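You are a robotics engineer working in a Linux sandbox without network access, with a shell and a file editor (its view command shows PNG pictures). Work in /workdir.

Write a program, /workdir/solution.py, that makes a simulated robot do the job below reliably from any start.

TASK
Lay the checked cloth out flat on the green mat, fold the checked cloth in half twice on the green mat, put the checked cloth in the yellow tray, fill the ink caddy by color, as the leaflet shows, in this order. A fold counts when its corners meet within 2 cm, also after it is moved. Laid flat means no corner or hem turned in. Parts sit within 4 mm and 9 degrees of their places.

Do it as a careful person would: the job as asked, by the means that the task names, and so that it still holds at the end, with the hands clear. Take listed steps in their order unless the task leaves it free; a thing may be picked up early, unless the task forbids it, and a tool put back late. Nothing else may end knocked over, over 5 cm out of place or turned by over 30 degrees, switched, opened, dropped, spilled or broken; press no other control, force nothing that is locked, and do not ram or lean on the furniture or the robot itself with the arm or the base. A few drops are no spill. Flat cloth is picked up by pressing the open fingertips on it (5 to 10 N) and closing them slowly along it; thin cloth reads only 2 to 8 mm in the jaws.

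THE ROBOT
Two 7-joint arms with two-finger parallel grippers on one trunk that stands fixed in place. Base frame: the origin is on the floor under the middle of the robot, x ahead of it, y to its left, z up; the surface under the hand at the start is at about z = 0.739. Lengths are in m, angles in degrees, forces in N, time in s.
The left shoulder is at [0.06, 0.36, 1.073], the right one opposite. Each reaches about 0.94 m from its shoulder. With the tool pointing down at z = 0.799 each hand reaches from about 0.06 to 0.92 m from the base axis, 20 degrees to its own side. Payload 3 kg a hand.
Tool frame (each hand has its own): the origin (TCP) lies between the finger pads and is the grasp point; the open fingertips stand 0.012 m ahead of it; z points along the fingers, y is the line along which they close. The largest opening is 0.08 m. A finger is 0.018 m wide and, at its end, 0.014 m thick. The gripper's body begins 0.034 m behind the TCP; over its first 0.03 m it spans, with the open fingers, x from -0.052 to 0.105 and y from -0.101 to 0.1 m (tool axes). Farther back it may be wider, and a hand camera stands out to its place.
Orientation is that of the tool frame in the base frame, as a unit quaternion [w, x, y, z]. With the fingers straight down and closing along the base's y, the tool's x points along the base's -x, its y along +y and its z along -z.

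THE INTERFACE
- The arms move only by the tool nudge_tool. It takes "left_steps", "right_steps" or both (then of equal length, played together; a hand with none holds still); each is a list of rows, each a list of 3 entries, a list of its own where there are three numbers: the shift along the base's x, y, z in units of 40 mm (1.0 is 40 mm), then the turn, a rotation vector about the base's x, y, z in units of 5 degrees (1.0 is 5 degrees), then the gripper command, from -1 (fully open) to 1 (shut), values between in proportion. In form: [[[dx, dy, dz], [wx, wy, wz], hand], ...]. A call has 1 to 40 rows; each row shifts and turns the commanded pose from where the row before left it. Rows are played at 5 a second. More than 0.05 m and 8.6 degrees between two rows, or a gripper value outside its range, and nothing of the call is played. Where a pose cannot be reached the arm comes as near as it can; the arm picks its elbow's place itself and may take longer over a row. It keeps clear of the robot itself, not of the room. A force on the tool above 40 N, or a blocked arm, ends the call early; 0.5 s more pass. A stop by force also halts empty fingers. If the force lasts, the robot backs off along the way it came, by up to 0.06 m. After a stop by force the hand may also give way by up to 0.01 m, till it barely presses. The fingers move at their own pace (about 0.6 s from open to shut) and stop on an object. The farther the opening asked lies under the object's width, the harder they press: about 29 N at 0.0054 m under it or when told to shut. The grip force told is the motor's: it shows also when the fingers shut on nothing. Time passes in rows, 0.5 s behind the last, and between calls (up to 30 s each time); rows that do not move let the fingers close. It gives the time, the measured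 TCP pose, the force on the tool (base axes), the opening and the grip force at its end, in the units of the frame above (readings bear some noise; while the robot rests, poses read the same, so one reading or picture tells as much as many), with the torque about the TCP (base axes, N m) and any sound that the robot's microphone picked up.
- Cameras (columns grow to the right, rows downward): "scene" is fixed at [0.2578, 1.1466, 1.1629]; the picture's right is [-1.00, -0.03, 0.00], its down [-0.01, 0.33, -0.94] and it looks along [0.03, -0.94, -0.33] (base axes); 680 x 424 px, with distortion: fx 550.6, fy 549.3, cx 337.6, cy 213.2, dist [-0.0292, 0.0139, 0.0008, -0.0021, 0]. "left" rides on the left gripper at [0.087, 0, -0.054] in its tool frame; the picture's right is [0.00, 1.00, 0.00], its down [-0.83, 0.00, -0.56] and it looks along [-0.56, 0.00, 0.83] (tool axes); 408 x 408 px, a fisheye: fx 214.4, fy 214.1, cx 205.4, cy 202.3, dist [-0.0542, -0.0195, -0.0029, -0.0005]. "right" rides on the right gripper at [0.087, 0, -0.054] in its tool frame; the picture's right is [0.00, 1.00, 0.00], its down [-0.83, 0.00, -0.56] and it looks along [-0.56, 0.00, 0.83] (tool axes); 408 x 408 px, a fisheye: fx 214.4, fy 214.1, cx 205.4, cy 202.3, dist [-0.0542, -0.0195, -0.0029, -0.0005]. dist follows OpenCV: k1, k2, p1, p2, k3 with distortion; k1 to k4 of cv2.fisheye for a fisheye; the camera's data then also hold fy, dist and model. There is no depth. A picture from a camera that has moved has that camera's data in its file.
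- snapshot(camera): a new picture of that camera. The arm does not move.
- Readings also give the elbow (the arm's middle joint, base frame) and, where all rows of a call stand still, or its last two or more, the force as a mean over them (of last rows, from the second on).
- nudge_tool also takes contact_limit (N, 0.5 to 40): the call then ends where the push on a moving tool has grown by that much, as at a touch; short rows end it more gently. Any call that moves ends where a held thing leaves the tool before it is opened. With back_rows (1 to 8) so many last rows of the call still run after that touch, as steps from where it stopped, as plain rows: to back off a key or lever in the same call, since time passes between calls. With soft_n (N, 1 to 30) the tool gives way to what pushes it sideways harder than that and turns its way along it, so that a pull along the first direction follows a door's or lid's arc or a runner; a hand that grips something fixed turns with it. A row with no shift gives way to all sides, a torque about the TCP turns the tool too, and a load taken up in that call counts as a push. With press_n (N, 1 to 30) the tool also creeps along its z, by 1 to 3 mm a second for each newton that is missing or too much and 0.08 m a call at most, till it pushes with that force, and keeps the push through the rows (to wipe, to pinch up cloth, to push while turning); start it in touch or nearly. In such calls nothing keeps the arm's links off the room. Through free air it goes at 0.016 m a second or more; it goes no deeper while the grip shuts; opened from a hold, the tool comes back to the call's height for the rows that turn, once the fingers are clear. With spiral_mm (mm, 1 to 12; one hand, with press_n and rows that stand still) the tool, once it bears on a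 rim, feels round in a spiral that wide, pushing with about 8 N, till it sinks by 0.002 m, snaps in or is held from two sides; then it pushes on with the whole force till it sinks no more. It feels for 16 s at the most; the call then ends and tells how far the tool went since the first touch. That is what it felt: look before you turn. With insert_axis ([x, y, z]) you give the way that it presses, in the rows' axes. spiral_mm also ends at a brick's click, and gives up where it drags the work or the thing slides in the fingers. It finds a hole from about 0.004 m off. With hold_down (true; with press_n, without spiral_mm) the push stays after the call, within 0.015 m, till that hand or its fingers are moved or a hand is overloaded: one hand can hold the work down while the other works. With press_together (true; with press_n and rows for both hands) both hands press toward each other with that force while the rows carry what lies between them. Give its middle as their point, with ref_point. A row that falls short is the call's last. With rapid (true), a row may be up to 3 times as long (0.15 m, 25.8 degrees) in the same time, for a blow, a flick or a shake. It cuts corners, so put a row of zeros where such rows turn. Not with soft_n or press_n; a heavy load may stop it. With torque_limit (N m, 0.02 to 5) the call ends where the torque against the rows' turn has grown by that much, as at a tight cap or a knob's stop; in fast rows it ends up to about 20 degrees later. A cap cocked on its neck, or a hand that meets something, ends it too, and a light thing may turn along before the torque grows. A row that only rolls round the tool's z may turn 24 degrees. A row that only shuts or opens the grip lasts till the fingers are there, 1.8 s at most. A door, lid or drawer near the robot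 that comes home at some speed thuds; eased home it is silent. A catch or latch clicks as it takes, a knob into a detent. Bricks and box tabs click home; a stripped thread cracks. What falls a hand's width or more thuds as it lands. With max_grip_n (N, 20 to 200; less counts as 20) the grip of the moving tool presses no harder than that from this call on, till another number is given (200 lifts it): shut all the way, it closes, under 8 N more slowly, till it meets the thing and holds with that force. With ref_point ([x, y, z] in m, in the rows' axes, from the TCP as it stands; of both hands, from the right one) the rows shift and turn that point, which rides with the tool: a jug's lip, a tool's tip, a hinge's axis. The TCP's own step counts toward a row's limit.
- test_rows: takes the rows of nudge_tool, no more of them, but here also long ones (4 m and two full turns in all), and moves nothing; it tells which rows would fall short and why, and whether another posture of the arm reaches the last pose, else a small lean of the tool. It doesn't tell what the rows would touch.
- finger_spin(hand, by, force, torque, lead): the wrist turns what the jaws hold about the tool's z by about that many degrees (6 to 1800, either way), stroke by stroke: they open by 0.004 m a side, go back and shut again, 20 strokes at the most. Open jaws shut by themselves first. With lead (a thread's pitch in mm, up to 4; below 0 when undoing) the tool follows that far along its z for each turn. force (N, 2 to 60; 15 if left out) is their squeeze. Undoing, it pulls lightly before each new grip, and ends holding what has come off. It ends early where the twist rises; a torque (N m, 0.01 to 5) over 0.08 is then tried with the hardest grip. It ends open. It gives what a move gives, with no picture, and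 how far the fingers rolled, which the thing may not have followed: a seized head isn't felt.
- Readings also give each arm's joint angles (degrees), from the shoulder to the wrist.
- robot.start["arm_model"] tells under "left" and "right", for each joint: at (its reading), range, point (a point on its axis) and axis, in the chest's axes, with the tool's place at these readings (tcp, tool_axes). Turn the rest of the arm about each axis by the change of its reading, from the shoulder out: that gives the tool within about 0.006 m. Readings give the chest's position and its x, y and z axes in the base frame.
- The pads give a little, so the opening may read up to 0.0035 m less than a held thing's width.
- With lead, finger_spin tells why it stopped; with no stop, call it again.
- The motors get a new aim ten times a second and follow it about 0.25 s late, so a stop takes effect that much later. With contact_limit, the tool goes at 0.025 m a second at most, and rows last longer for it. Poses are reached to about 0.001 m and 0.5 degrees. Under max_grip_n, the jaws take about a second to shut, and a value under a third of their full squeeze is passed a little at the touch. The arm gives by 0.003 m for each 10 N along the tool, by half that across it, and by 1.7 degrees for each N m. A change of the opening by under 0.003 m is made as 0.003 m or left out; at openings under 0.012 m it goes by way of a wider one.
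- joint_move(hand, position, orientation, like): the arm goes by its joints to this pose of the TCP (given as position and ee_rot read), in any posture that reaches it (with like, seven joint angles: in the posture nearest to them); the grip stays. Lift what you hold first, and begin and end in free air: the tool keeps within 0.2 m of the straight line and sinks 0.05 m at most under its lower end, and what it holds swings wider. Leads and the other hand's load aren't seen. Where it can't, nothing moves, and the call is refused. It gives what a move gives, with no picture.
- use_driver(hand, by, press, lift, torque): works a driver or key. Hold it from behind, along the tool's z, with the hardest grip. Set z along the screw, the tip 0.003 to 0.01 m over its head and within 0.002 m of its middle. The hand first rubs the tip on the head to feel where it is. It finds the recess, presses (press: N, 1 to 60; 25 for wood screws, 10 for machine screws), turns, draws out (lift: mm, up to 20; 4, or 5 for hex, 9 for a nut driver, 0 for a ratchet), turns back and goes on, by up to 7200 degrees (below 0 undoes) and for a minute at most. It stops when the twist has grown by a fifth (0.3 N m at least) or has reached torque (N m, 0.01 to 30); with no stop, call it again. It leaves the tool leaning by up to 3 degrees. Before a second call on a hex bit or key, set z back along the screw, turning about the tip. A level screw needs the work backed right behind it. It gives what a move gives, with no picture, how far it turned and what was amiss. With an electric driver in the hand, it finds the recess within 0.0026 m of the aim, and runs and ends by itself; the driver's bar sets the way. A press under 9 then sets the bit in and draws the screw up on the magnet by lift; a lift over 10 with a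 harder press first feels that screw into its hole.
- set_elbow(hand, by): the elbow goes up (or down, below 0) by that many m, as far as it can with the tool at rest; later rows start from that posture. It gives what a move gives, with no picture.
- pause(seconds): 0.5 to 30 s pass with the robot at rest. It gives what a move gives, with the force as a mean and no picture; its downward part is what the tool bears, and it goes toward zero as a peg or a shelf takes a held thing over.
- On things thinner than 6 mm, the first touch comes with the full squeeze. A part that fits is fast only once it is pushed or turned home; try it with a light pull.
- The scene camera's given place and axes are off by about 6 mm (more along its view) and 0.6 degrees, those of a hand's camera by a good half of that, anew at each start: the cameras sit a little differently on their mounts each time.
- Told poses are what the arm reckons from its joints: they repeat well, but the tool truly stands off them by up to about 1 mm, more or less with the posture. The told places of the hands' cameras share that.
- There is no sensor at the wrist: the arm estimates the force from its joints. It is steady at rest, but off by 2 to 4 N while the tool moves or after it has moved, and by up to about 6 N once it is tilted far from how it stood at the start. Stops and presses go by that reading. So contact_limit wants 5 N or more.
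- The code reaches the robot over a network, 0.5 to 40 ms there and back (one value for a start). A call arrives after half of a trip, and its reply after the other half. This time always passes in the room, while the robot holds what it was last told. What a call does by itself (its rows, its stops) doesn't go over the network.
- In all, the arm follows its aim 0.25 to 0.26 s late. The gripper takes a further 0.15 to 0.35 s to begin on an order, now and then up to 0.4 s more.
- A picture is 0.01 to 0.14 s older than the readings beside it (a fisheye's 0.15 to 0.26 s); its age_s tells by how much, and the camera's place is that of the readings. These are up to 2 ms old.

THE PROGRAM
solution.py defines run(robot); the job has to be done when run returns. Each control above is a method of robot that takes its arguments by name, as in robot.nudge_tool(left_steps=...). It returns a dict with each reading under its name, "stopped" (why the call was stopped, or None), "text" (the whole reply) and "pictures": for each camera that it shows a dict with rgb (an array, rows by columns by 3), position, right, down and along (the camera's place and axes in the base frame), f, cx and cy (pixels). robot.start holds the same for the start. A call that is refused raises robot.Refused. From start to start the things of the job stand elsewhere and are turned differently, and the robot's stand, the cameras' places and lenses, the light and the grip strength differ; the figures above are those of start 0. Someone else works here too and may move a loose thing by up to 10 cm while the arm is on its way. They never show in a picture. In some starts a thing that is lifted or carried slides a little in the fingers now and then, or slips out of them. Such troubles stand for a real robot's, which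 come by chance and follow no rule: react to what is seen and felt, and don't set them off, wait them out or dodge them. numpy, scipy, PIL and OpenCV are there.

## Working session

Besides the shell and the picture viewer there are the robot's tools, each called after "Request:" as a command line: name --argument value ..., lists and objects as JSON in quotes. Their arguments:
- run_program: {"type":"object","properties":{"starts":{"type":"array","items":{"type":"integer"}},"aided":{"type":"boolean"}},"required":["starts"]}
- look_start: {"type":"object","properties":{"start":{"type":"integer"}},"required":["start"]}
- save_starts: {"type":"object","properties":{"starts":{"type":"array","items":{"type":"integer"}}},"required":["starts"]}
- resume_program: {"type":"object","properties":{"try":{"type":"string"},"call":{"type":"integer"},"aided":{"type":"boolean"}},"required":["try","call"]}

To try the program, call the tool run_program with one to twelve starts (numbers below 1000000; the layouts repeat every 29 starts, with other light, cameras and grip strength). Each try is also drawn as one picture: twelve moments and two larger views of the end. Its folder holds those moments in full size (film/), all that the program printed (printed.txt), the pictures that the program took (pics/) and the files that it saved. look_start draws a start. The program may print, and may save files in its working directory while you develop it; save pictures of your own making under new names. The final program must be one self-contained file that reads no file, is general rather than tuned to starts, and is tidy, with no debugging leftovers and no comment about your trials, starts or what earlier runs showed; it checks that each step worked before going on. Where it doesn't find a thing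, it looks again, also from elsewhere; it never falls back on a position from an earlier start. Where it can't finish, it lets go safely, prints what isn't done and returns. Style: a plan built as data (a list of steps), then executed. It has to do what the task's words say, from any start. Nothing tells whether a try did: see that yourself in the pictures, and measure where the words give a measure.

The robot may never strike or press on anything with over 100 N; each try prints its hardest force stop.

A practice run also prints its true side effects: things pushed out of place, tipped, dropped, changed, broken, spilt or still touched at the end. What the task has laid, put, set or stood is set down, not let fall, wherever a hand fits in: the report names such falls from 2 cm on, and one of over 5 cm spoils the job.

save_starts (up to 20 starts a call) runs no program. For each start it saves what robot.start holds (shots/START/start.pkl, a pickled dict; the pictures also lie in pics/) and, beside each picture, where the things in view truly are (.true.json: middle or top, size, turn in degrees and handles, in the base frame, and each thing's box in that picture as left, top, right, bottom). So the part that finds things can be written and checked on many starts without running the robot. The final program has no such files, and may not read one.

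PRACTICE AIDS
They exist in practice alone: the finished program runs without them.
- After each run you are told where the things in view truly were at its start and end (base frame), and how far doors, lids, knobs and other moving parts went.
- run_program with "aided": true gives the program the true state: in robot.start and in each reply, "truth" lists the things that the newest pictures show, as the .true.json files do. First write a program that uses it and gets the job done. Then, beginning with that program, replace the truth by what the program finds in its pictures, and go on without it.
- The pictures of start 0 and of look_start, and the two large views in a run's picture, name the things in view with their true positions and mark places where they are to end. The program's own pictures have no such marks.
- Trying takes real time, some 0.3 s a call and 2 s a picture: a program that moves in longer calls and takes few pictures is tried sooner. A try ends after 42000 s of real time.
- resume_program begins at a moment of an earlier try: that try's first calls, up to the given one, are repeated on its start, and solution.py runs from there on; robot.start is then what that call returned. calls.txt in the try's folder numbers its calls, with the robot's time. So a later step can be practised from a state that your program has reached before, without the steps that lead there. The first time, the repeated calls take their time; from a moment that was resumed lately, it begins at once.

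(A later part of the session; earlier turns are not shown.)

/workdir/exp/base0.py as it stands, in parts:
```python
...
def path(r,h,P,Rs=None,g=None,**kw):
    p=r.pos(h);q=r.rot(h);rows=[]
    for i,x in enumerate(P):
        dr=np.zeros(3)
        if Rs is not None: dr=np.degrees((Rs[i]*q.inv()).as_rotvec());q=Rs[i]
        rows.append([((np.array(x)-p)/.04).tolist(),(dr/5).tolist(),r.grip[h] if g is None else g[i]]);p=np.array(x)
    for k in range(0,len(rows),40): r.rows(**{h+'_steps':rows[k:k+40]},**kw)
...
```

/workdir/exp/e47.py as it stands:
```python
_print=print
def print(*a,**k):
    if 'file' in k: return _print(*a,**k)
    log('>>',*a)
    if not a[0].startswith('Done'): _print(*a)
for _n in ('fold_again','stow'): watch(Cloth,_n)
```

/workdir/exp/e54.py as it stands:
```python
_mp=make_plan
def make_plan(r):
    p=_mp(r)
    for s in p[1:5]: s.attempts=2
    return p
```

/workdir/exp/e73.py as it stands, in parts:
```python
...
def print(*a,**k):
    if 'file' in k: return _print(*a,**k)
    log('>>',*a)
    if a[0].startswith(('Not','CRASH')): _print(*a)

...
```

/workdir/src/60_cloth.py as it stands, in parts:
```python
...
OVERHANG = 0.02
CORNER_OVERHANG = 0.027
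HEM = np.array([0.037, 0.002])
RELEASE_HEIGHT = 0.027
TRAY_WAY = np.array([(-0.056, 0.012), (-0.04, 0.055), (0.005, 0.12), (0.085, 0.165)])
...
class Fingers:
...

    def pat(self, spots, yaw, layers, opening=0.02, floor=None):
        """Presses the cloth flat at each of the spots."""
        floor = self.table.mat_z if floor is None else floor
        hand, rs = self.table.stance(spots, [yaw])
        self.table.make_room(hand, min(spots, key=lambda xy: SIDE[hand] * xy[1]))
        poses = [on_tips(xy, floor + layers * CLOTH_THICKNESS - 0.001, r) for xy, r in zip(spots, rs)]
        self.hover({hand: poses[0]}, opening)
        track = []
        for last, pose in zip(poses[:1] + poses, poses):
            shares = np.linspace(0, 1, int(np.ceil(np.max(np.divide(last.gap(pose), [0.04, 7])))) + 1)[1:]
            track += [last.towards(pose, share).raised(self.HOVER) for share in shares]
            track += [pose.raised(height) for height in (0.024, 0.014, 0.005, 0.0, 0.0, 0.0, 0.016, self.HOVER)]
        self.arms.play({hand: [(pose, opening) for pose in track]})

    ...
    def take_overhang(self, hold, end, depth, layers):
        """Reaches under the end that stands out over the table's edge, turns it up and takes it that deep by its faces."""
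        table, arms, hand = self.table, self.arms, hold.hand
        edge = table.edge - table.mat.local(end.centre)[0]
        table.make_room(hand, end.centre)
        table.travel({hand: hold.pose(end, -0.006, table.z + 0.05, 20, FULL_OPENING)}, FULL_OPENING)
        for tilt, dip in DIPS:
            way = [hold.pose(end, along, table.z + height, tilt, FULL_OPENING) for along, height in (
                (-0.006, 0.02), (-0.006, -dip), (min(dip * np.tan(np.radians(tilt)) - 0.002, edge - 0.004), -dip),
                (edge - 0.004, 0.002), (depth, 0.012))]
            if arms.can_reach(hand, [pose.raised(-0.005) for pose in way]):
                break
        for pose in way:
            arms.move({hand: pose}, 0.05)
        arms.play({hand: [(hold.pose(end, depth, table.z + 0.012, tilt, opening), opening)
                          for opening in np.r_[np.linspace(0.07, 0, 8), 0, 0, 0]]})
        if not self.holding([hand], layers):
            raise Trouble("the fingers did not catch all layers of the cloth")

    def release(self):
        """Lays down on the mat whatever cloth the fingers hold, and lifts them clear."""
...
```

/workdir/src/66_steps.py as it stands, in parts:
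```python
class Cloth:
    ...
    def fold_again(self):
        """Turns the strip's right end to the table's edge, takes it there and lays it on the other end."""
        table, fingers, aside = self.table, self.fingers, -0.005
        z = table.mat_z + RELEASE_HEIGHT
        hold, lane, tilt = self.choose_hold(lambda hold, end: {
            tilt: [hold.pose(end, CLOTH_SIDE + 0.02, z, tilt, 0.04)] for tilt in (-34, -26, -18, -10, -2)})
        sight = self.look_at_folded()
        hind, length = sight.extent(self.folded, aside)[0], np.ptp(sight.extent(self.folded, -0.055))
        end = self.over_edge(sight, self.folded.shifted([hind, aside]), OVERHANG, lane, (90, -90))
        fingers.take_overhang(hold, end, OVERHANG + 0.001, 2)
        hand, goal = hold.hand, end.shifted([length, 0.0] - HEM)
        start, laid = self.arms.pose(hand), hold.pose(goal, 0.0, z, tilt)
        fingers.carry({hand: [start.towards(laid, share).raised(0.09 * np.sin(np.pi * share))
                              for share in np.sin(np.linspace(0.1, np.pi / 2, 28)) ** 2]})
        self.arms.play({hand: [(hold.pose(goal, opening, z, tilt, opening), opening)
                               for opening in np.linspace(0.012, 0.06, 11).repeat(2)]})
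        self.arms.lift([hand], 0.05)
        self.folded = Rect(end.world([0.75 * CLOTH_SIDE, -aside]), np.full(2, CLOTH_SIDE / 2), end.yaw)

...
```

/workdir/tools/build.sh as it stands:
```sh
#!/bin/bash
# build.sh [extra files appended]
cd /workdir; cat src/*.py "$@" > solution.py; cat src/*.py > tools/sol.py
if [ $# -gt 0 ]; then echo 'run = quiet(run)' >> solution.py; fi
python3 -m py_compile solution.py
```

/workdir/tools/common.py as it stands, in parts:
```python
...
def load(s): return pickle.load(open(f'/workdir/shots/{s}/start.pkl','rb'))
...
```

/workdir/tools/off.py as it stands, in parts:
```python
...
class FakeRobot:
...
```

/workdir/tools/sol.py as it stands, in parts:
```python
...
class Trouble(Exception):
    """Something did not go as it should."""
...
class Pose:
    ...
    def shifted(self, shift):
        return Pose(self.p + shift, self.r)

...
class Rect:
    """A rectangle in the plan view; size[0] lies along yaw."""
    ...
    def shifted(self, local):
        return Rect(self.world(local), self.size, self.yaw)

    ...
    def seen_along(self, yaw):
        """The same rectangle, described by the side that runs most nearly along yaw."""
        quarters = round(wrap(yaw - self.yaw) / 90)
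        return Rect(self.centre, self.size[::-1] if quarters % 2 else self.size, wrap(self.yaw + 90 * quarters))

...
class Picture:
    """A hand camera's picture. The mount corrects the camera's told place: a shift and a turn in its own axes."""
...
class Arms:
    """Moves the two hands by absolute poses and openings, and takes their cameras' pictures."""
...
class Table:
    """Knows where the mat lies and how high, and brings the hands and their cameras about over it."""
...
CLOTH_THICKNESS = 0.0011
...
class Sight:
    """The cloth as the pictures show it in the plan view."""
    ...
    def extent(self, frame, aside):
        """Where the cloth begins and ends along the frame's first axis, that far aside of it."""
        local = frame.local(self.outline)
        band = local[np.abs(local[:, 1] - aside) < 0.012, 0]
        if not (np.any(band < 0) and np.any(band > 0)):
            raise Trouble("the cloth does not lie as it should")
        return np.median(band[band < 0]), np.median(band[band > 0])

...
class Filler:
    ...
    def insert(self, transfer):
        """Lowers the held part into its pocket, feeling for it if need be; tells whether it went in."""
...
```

View /workdir/v/a.png

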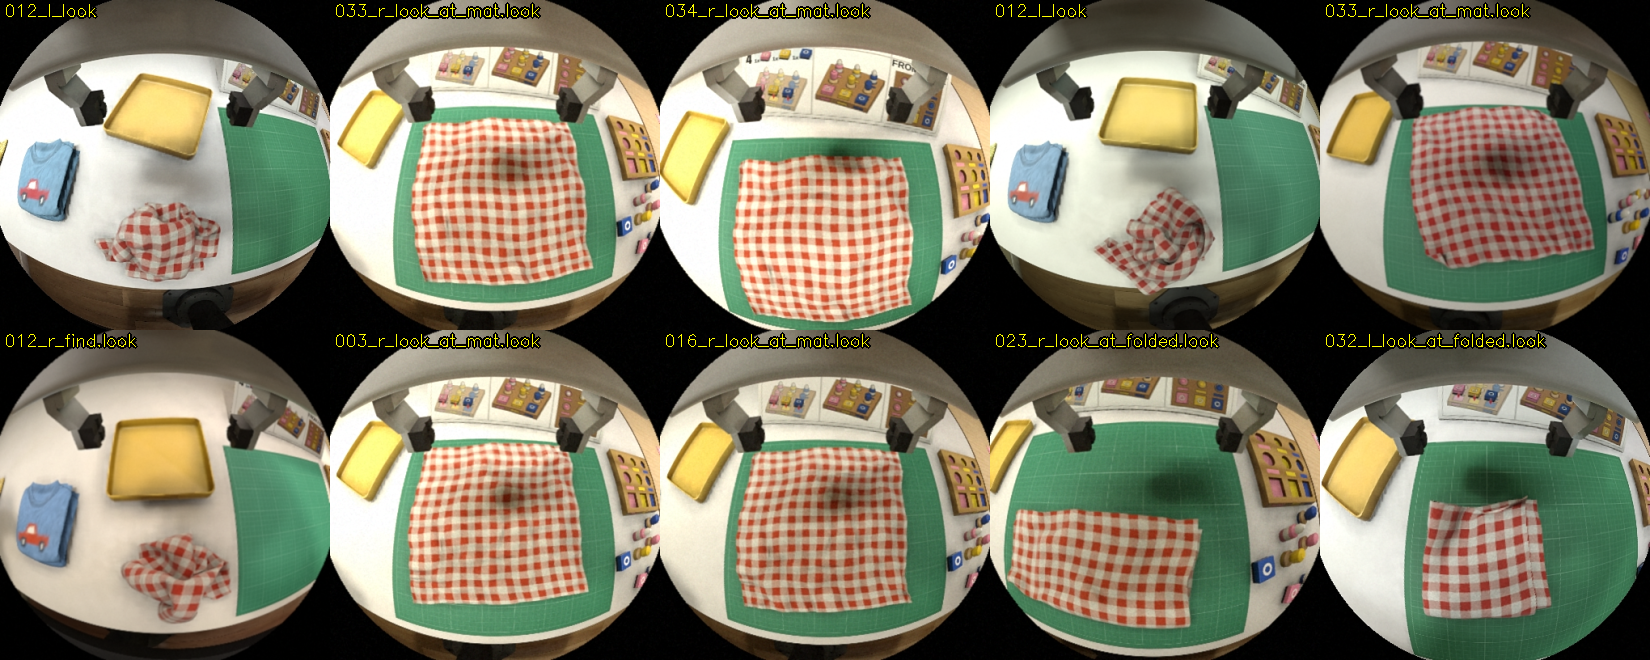

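```bash
cd /workdir/tools && cat o3.py | head -30; cat off.py | head -40; cat ../src/40_table.py | sed -n '/^class Table/,$p' | head -130
```

```text
from off import *
import time
from multiprocessing import Pool
cv2.setNumThreads(1)
def P(o):
    return Picture(list(o['pictures'].values())[0],Pose(o['tool'][0],Rotation.from_quat(o['tool'][1])),o['opening'],o['mount'])
L=lambda f:pickle.load(open(f,'rb'))
cases=L('/workdir/exp/dropcases.pkl')
def build(i):
    cs=cases[i];o=L(cs['find']);cen,size,yaw,z=o['table']
    t,f,c=setup(Rect(cen,size,yaw),z)
    c.rect,c.palette=rough_caddy(t,P(o))
    o0=L(sorted(glob.glob('/workdir/runs/%s/snap*fill.find.pkl'%cs['run']))[0]);c.palette=rough_caddy(t,P(o0))[1]
    os_=[L(g) for g in cs['seq']];T={}
    for q in os_:
        for x in q['truth']: T.setdefault(x['name'],{}).update(x)
    for p in c.parts:
        q=T.get(p.name.replace('refill','ink refill').replace('cube','ink cube'))
        if p.name==cs['name']: part,tq=p,q
        elif q:
            p.pose=Pose(np.array(q['centre']),turn(UP,q['yaw']+(90 if q['tilt']>30 else 0))*turn([0,1,0],q['tilt']))
            if np.linalg.norm(p.pose.p-c.seat_of(p).p)<0.007: c.seated.append(p)
    c.follow(View(P(o),c.palette))
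    views=[View(P(q),c.palette).expect_bare(t,c.rect) for q in os_]
    return cs,t,f,c,part,tq,views
def one(i):
    cs,t,f,c,part,tq,views=build(i)
    if tq is None: return '%d no truth'%i
    cand=c.candidates(views,part.colour,0.33);nb=len(cand)
    cand+=[c.rect.world(p.pocket) for p in c.loose() if p.colour==part.colour]
import sys,glob,pickle,numpy as np
from sol import *
import sol
np.set_printoptions(precision=3,suppress=True,linewidth=160)
class FakeRobot:
    def __init__(s): s.start={'chest position':[0,0,1.073]}
def snap(run,n): return pickle.load(open(glob.glob(f'/workdir/runs/{run}/snap{n:03d}_*')[0],'rb'))
def setup(mat,mat_z=0.741,cad=(0.1,-0.325)):
    t=Table(Arms(FakeRobot()));t.mat=mat;t.mat_z=mat_z;t.edge=-0.2045
    f=Filler(t);c=f.caddy
    c.rect=Rect(mat.world(cad),CADDY_SIZE,mat.yaw);c.hand=t.nearer_hand(c.rect.centre)
    return t,f,c
def place(c,p,xy,tilt=0,yaw=0,floor=None):
    r=turn(UP,yaw)*turn([0,1,0],tilt)
    p.pose=Pose(at(xy,(c.floor_at(xy) if floor is None else floor)+p.kind.rest_height(r)),r)
def lean_of(r): return np.degrees(np.arcsin(-r.apply([1,0,0])[2]))
def show(tr):
    if tr is None: return 'None'
    ax=(tr.r*tr.pick.r.inv()).apply(tr.part.axis)
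    return '%s pick yaw %.0f lean %.0f -> yaw %.0f lean %.0f tilt %.0f strain %.1f spot %s'%(tr.part.name,tr.pick.yaw,lean_of(tr.pick.r),Pose(0,tr.r).yaw,lean_of(tr.r),np.degrees(np.arccos(np.clip(ax[2],-1,1))),tr.strain,tr.spot)
class Table:
    """Knows where the mat lies and how high, and brings the hands and their cameras about over it."""

    def __init__(self, arms):
        self.arms = arms
        self.mat = self.edge = None
        self.mat_z = ROUGH_TABLE_Z + MAT_THICKNESS

    @property
    def z(self):
        return self.mat_z - MAT_THICKNESS

    def shortfall(self, hand, spots, r):
        """How much reach the hand lacks to work at all the spots with this orientation."""
        poses = [on_tips(xy, self.mat_z + height, r) for xy in spots for height in (0.0, 0.1)]
        return max(0.018 - self.arms.reserve(hand, *poses), 0.0)

    def leaning(self, hand, spots, yaw, lean=0.0):
        """The orientation along yaw, as near to the given lean as lets the hand work at all the spots."""
        leans = sorted(range(-40, 23, 2), key=lambda other: abs(other - lean))
        return min((facing(yaw, other) for other in leans), key=lambda r: self.shortfall(hand, spots, r))

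    def stance(self, spots, yaws, hands=HANDS):
        """The hand that suits work at the spots best, and its orientation at each: along one of the yaws or against it."""
        def strain(option):
            hand, rs = option
            twist = max(abs(self.arms.twist(hand, on_tips(xy, self.z, r))) for xy, r in zip(spots, rs))
            distance = np.linalg.norm(np.mean(spots, 0) - self.arms.shoulder[hand][:2])
            return (max(200 * self.shortfall(hand, [xy], r) + 8 * (1 + r.apply(UP)[2]) for xy, r in zip(spots, rs))
                    + (twist / 150) ** 2 + abs(distance - 0.5))

        return min(((hand, [self.leaning(hand, [xy], yaw + flip) for xy in spots])
                    for hand, yaw, flip in product(hands, yaws, (0, 180))), key=strain)

    def rest_pose(self, hand, clear_of):
        """A place for an idle hand, up and well to its own side of the given point."""
        aside = np.clip(SIDE[hand] * clear_of[1] + 0.42, 0.30, 0.85)
        xy = np.array([0.38, SIDE[hand] * aside])
        return Pose(at(xy, self.z + 0.27), facing(self.arms.bearing(hand, xy)))

    def make_room(self, hand, xy):
        """Takes the other hand out of the way of work at xy, unless it holds something."""
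        other = OTHER[hand]
        now, rest = self.arms.pose(other), self.rest_pose(other, xy)
        if self.arms.asked_opening[other] and SIDE[other] * (rest.p[1] - now.p[1]) > 0.07:
            self.travel({other: rest})

    def withdraw(self):
        self.travel({hand: self.rest_pose(hand, self.mat.centre) for hand in HANDS}, FULL_OPENING, clearance=0.15)

    def hands_clear(self):
        return all(self.arms.pose(hand).p[2] > self.z + 0.15 for hand in HANDS)

    def travel(self, goals, opening=None, clearance=0.11, speed=0.24):
        """Takes hands to their goals, keeping that high over the table on the way."""
        def lifted(pose):
            return pose.raised(max(0.0, self.z + clearance - pose.p[2]))

        arms = self.arms
        if any(arms.pose(hand).p[2] < self.z + clearance - 0.01 for hand in goals):
            arms.move({hand: lifted(arms.pose(hand)) for hand in goals}, speed, within=0.01)
        for hand, goal in goals.items():
            if arms.asked_opening[hand] and arms.is_wound_up(hand, self.way_to(hand, lifted(goal))):
                self.unwind(hand)
            for pose in self.way_to(hand, lifted(goal))[:-1]:
                arms.move({hand: pose}, speed, within=0.02)
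        arms.move({hand: lifted(pose) for hand, pose in goals.items()}, speed, opening, within=0.008)
        if any(pose.p[2] < self.z + clearance for pose in goals.values()):
            arms.move(goals, min(speed, 0.15))

    def unwind(self, hand):
        ahead = Pose(at(self.arms.shoulder[hand][:2] + [0.44, 0.0], self.z + 0.3), facing(0))
        self.make_room(hand, ahead.p)
        self.arms.glide({hand: Pose(ahead.p, self.arms.pose(hand).r)})
        self.arms.unwind(hand, ahead)

    def way_to(self, hand, goal):
        """The poses that lead to the goal. Where the straight way leaves the arm's reach, the hand turns at an easy distance."""
        arms, start = self.arms, self.arms.pose(hand)
        if arms.reserve(hand, *(arms.between(hand, start, goal, share) for share in np.linspace(0.1, 0.9, 9))) >= 0:
            return [goal]
        easy = arms.shoulder[hand][:2] + 0.55 * heading(arms.bearing(hand, (start.p + goal.p) / 2))
        return [Pose(at(easy, max(start.p[2], goal.p[2])), r) for r in (start.r, goal.r)] + [goal]

    def short_of_leaflet(self, pose):
        """The pose, drawn back as far as it takes to keep the gripper off the leaflet, which leans behind the mat."""
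        corners = pose.p + pose.r.apply(BODY_CORNERS)
        x, y = self.mat.local(corners).T
        excess = (x - MAT_SIZE[0] / 2 - (corners[:, 2] - self.z) / LEAFLET_SLOPE).max() + 0.02
        return pose.shifted(at(self.mat.axes[0], 0) * -excess) if excess > 0 and y.min() < 0.19 else pose

    def look_from(self, hand, pose):
        pose = self.arms.within_reach(hand, self.short_of_leaflet(pose))
        self.make_room(hand, pose.p)
        self.travel({hand: pose}, FULL_OPENING if self.arms.asked_opening[hand] else 0.0)
        return self.arms.picture(hand)

    def look_at(self, hand, xy, height, yaw=None, lean=-12.0):
        """A picture of the spot xy from about that height."""
        yaw = self.arms.bearing(hand, xy) if yaw is None else yaw
        eye = at(xy - heading(yaw) * 0.05 * height, self.z + height)
        poses = [Pose(eye - r.apply(CAMERA), r) for r in (facing(yaw, lean + more) for more in (0, 7, 14))]
        return self.look_from(hand, max(poses, key=lambda pose: min(self.arms.reserve(hand, pose), 0.02)))

    def nearer_hand(self, xy):
        return min(HANDS, key=lambda hand: abs(np.linalg.norm(xy - self.arms.shoulder[hand][:2]) - 0.45))

    def find_mat(self):
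        arms = self.arms
        pictures = [arms.picture(hand) for hand in HANDS]
        for aside in (0.22, 0.6, None):
            self.mat = rough_mat(pictures)
            if self.mat is not None:
                return
            if aside is not None:
                self.travel({h: Pose(np.array([0.45, aside * SIDE[h], 1.15]), facing(0)) for h in HANDS})
                pictures += [arms.picture(hand) for hand in HANDS]
        raise Trouble("the green mat is not to be seen")

    def survey(self):
        """Finds the mat, feels its height, and learns from its edges how the cameras sit on the hands."""
        self.find_mat()
        feeler = self.nearer_hand(self.mat.centre)
        views = {}
        for hand in (OTHER[feeler], feeler):
            bearing = self.arms.bearing(hand, self.mat.centre)
            views[hand] = [self.look_at(hand, self.mat.centre, height, bearing + swing * SIDE[hand], lean)
                           for height, swing, lean in ((0.24, 50, -20), (0.32, 0, -10), (0.18, -30, 5),
                                                       (0.22, -100, -15))]
        self.fit_cameras(views, height_felt=False)
```

```bash
cd /workdir/tools && cat > oc.py <<'E'
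from off import *
import re,os
L=lambda f:pickle.load(open(f,'rb'))
def P(o):
    return Picture(list(o['pictures'].values())[0],Pose(o['tool'][0],Rotation.from_quat(o['tool'][1])),o['opening'],o['mount'])
def table_of(o):
    cen,size,yaw,z=o['table'];t=Table(Arms(FakeRobot()));t.mat=Rect(cen,size,yaw);t.mat_z=z;t.edge=-0.2045;return t
def cloth(f): return [t for t in L(f)['truth'] if t['name']=='checked cloth'][0]
def runs(lo,hi=999):
    for d in sorted(glob.glob('/workdir/runs/*_start*')):
        run=os.path.basename(d)
        if lo<=int(run[:3])<=hi and int(run.split('start')[1])%29 not in (4,15,20,6,27): yield run,d,sorted(glob.glob(d+'/snap*.pkl'))
E
cat > q4.py <<'E'
from oc import *
out=[]
for run,d,fs in runs(int(sys.argv[1])):
    try:
        i=[k for k,f in enumerate(fs) if f.endswith('s_fold_again.pkl')][0]
        s=[k for k in range(i) if fs[k].endswith('s_slide.pkl')][-1]
        c0,c2=[np.array(cloth(fs[k])['own_corners'])*1000 for k in (s,i)]
    except Exception: continue
    o=np.argsort(c0[:,0]);near,far=o[:2],o[2:];res=c2[near].mean(0)-c2[far].mean(0)
    if abs(res[0])>50: continue
    t=table_of(L(fs[i+1]))
    a=Sight(t,[P(L(fs[s-2])),P(L(fs[s-1]))],0.005);fr=a.rect.seen_along(t.mat.yaw+90)
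    b=Sight(t,[P(L(fs[i+1]))],0.005);fb=b.rect.seen_along(t.mat.yaw)
    out.append([res[0],*[1000*np.ptp(a.extent(fr,y)) for y in (-0.055,-0.005,0.055)],*[1000*np.ptp(b.extent(fb,y)) for y in (-0.055,-0.005,0.055)],1000*(cloth(fs[i])['top_z']-t.mat_z)])
A=np.array(out);print(len(A),A.mean(0),A.std(0))
for cols in ([4],[5],[1,4],[1,5],[1,4,5],[1,4,6],[1,4,7],[1,2,3,4,5,6,7]):
    X=np.c_[np.ones(len(A)),A[:,cols]];w=np.linalg.lstsq(X,A[:,0],rcond=None)[0];print(cols,w,(A[:,0]-X@w).std().round(1))
E
python q4.py 101
```

```text
Traceback (most recent call last):
  File "/workdir/tools/q4.py", line 12, in <module>
    a=Sight(t,[P(L(fs[s-2])),P(L(fs[s-1]))],0.005);fr=a.rect.seen_along(t.mat.yaw+90)
               ~^^^^^^^^^^^^
  File "/workdir/tools/oc.py", line 5, in P
    return Picture(list(o['pictures'].values())[0],Pose(o['tool'][0],Rotation.from_quat(o['tool'][1])),o['opening'],o['mount'])
                                                        ~^^^^^^^^
KeyError: 'tool'
```

```bash
cd /workdir/tools && sed -i "s/    t=table_of(L(fs\[i+1\]))/    s=[k for k in range(i) if 'look_at_folded' in fs[k]][-1]+1\n    if i+1>=len(fs) or 'look_at_folded' not in fs[i+1]: continue\n    t=table_of(L(fs[i+1]))/" q4.py && python q4.py 101
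```

```text
47 [  0.894 299.633 294.04  297.737 152.852 151.814 153.826  24.462] [6.943 1.649 2.175 3.151 2.212 2.45  4.56  3.997]
[4] [-240.99     1.582] 6.0
[5] [-317.776    2.099] 4.7
[1, 4] [-271.081    0.116    1.553] 6.0
[1, 5] [-326.524    0.032    2.094] 4.7
[1, 4, 5] [-325.889    0.006    0.104    2.037] 4.7
[1, 4, 6] [-185.216   -0.311    1.034    0.788] 5.0
[1, 4, 7] [-252.376    0.043    1.517    0.351] 5.8
[1, 2, 3, 4, 5, 6, 7] [-227.349   -0.225   -0.106   -0.026    0.011    1.585    0.57     0.181] 4.1
```

```bash
cd /workdir && python - <<'E'
import sys; sys.path.insert(0,'tools'); from ed import *
sub('60','HEM = np.array([0.037, 0.002])\n','')
sub('60','''        """Reaches under the end that stands out over the table's edge, turns it up and takes it that deep by its faces."""
''','''        """Reaches under the end that stands out over the table's edge, turns it up and takes it that deep by its faces.

        Gives how much of the cloth stands in the jaws: the more, the lower they dipped and the thicker it reads.
        """
''')
sub('60','''            raise Trouble("the fingers did not catch all layers of the cloth")
''','''            raise Trouble("the fingers did not catch all layers of the cloth")
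        return dip + np.interp(arms.opening(hand) / (layers * CLOTH_THICKNESS), (1.1, 1.35), (0.006, 0.0135))
''')
sub('66','''        fingers.take_overhang(hold, end, OVERHANG + 0.001, 2)
        hand, goal = hold.hand, end.shifted([length, 0.0] - HEM)
''','''        bite = fingers.take_overhang(hold, end, OVERHANG + 0.001, 2)
        hand, goal = hold.hand, end.shifted([length - bite, -0.002])
''')
sub('60','''    def pat(self, spots, yaw, layers, opening=0.02, floor=None):
        """Presses the cloth flat at each of the spots."""
        floor = self.table.mat_z if floor is None else floor
''','''    def pat(self, spots, yaw, layers):
        """Presses the cloth flat at each of the spots."""
        floor, opening = self.table.mat_z, 0.02
''')
E
grep -n "HEM\b" src/*.py; tools/build.sh exp/dev.py exp/devc.py exp/devp.py exp/e47.py exp/e54.py; python -c "print([(s,s%29) for s in range(260,290)])"
```

```text
[(260, 28), (261, 0), (262, 1), (263, 2), (264, 3), (265, 4), (266, 5), (267, 6), (268, 7), (269, 8), (270, 9), (271, 10), (272, 11), (273, 12), (274, 13), (275, 14), (276, 15), (277, 16), (278, 17), (279, 18), (280, 19), (281, 20), (282, 21), (283, 22), (284, 23), (285, 24), (286, 25), (287, 26), (288, 27), (289, 28)]
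```

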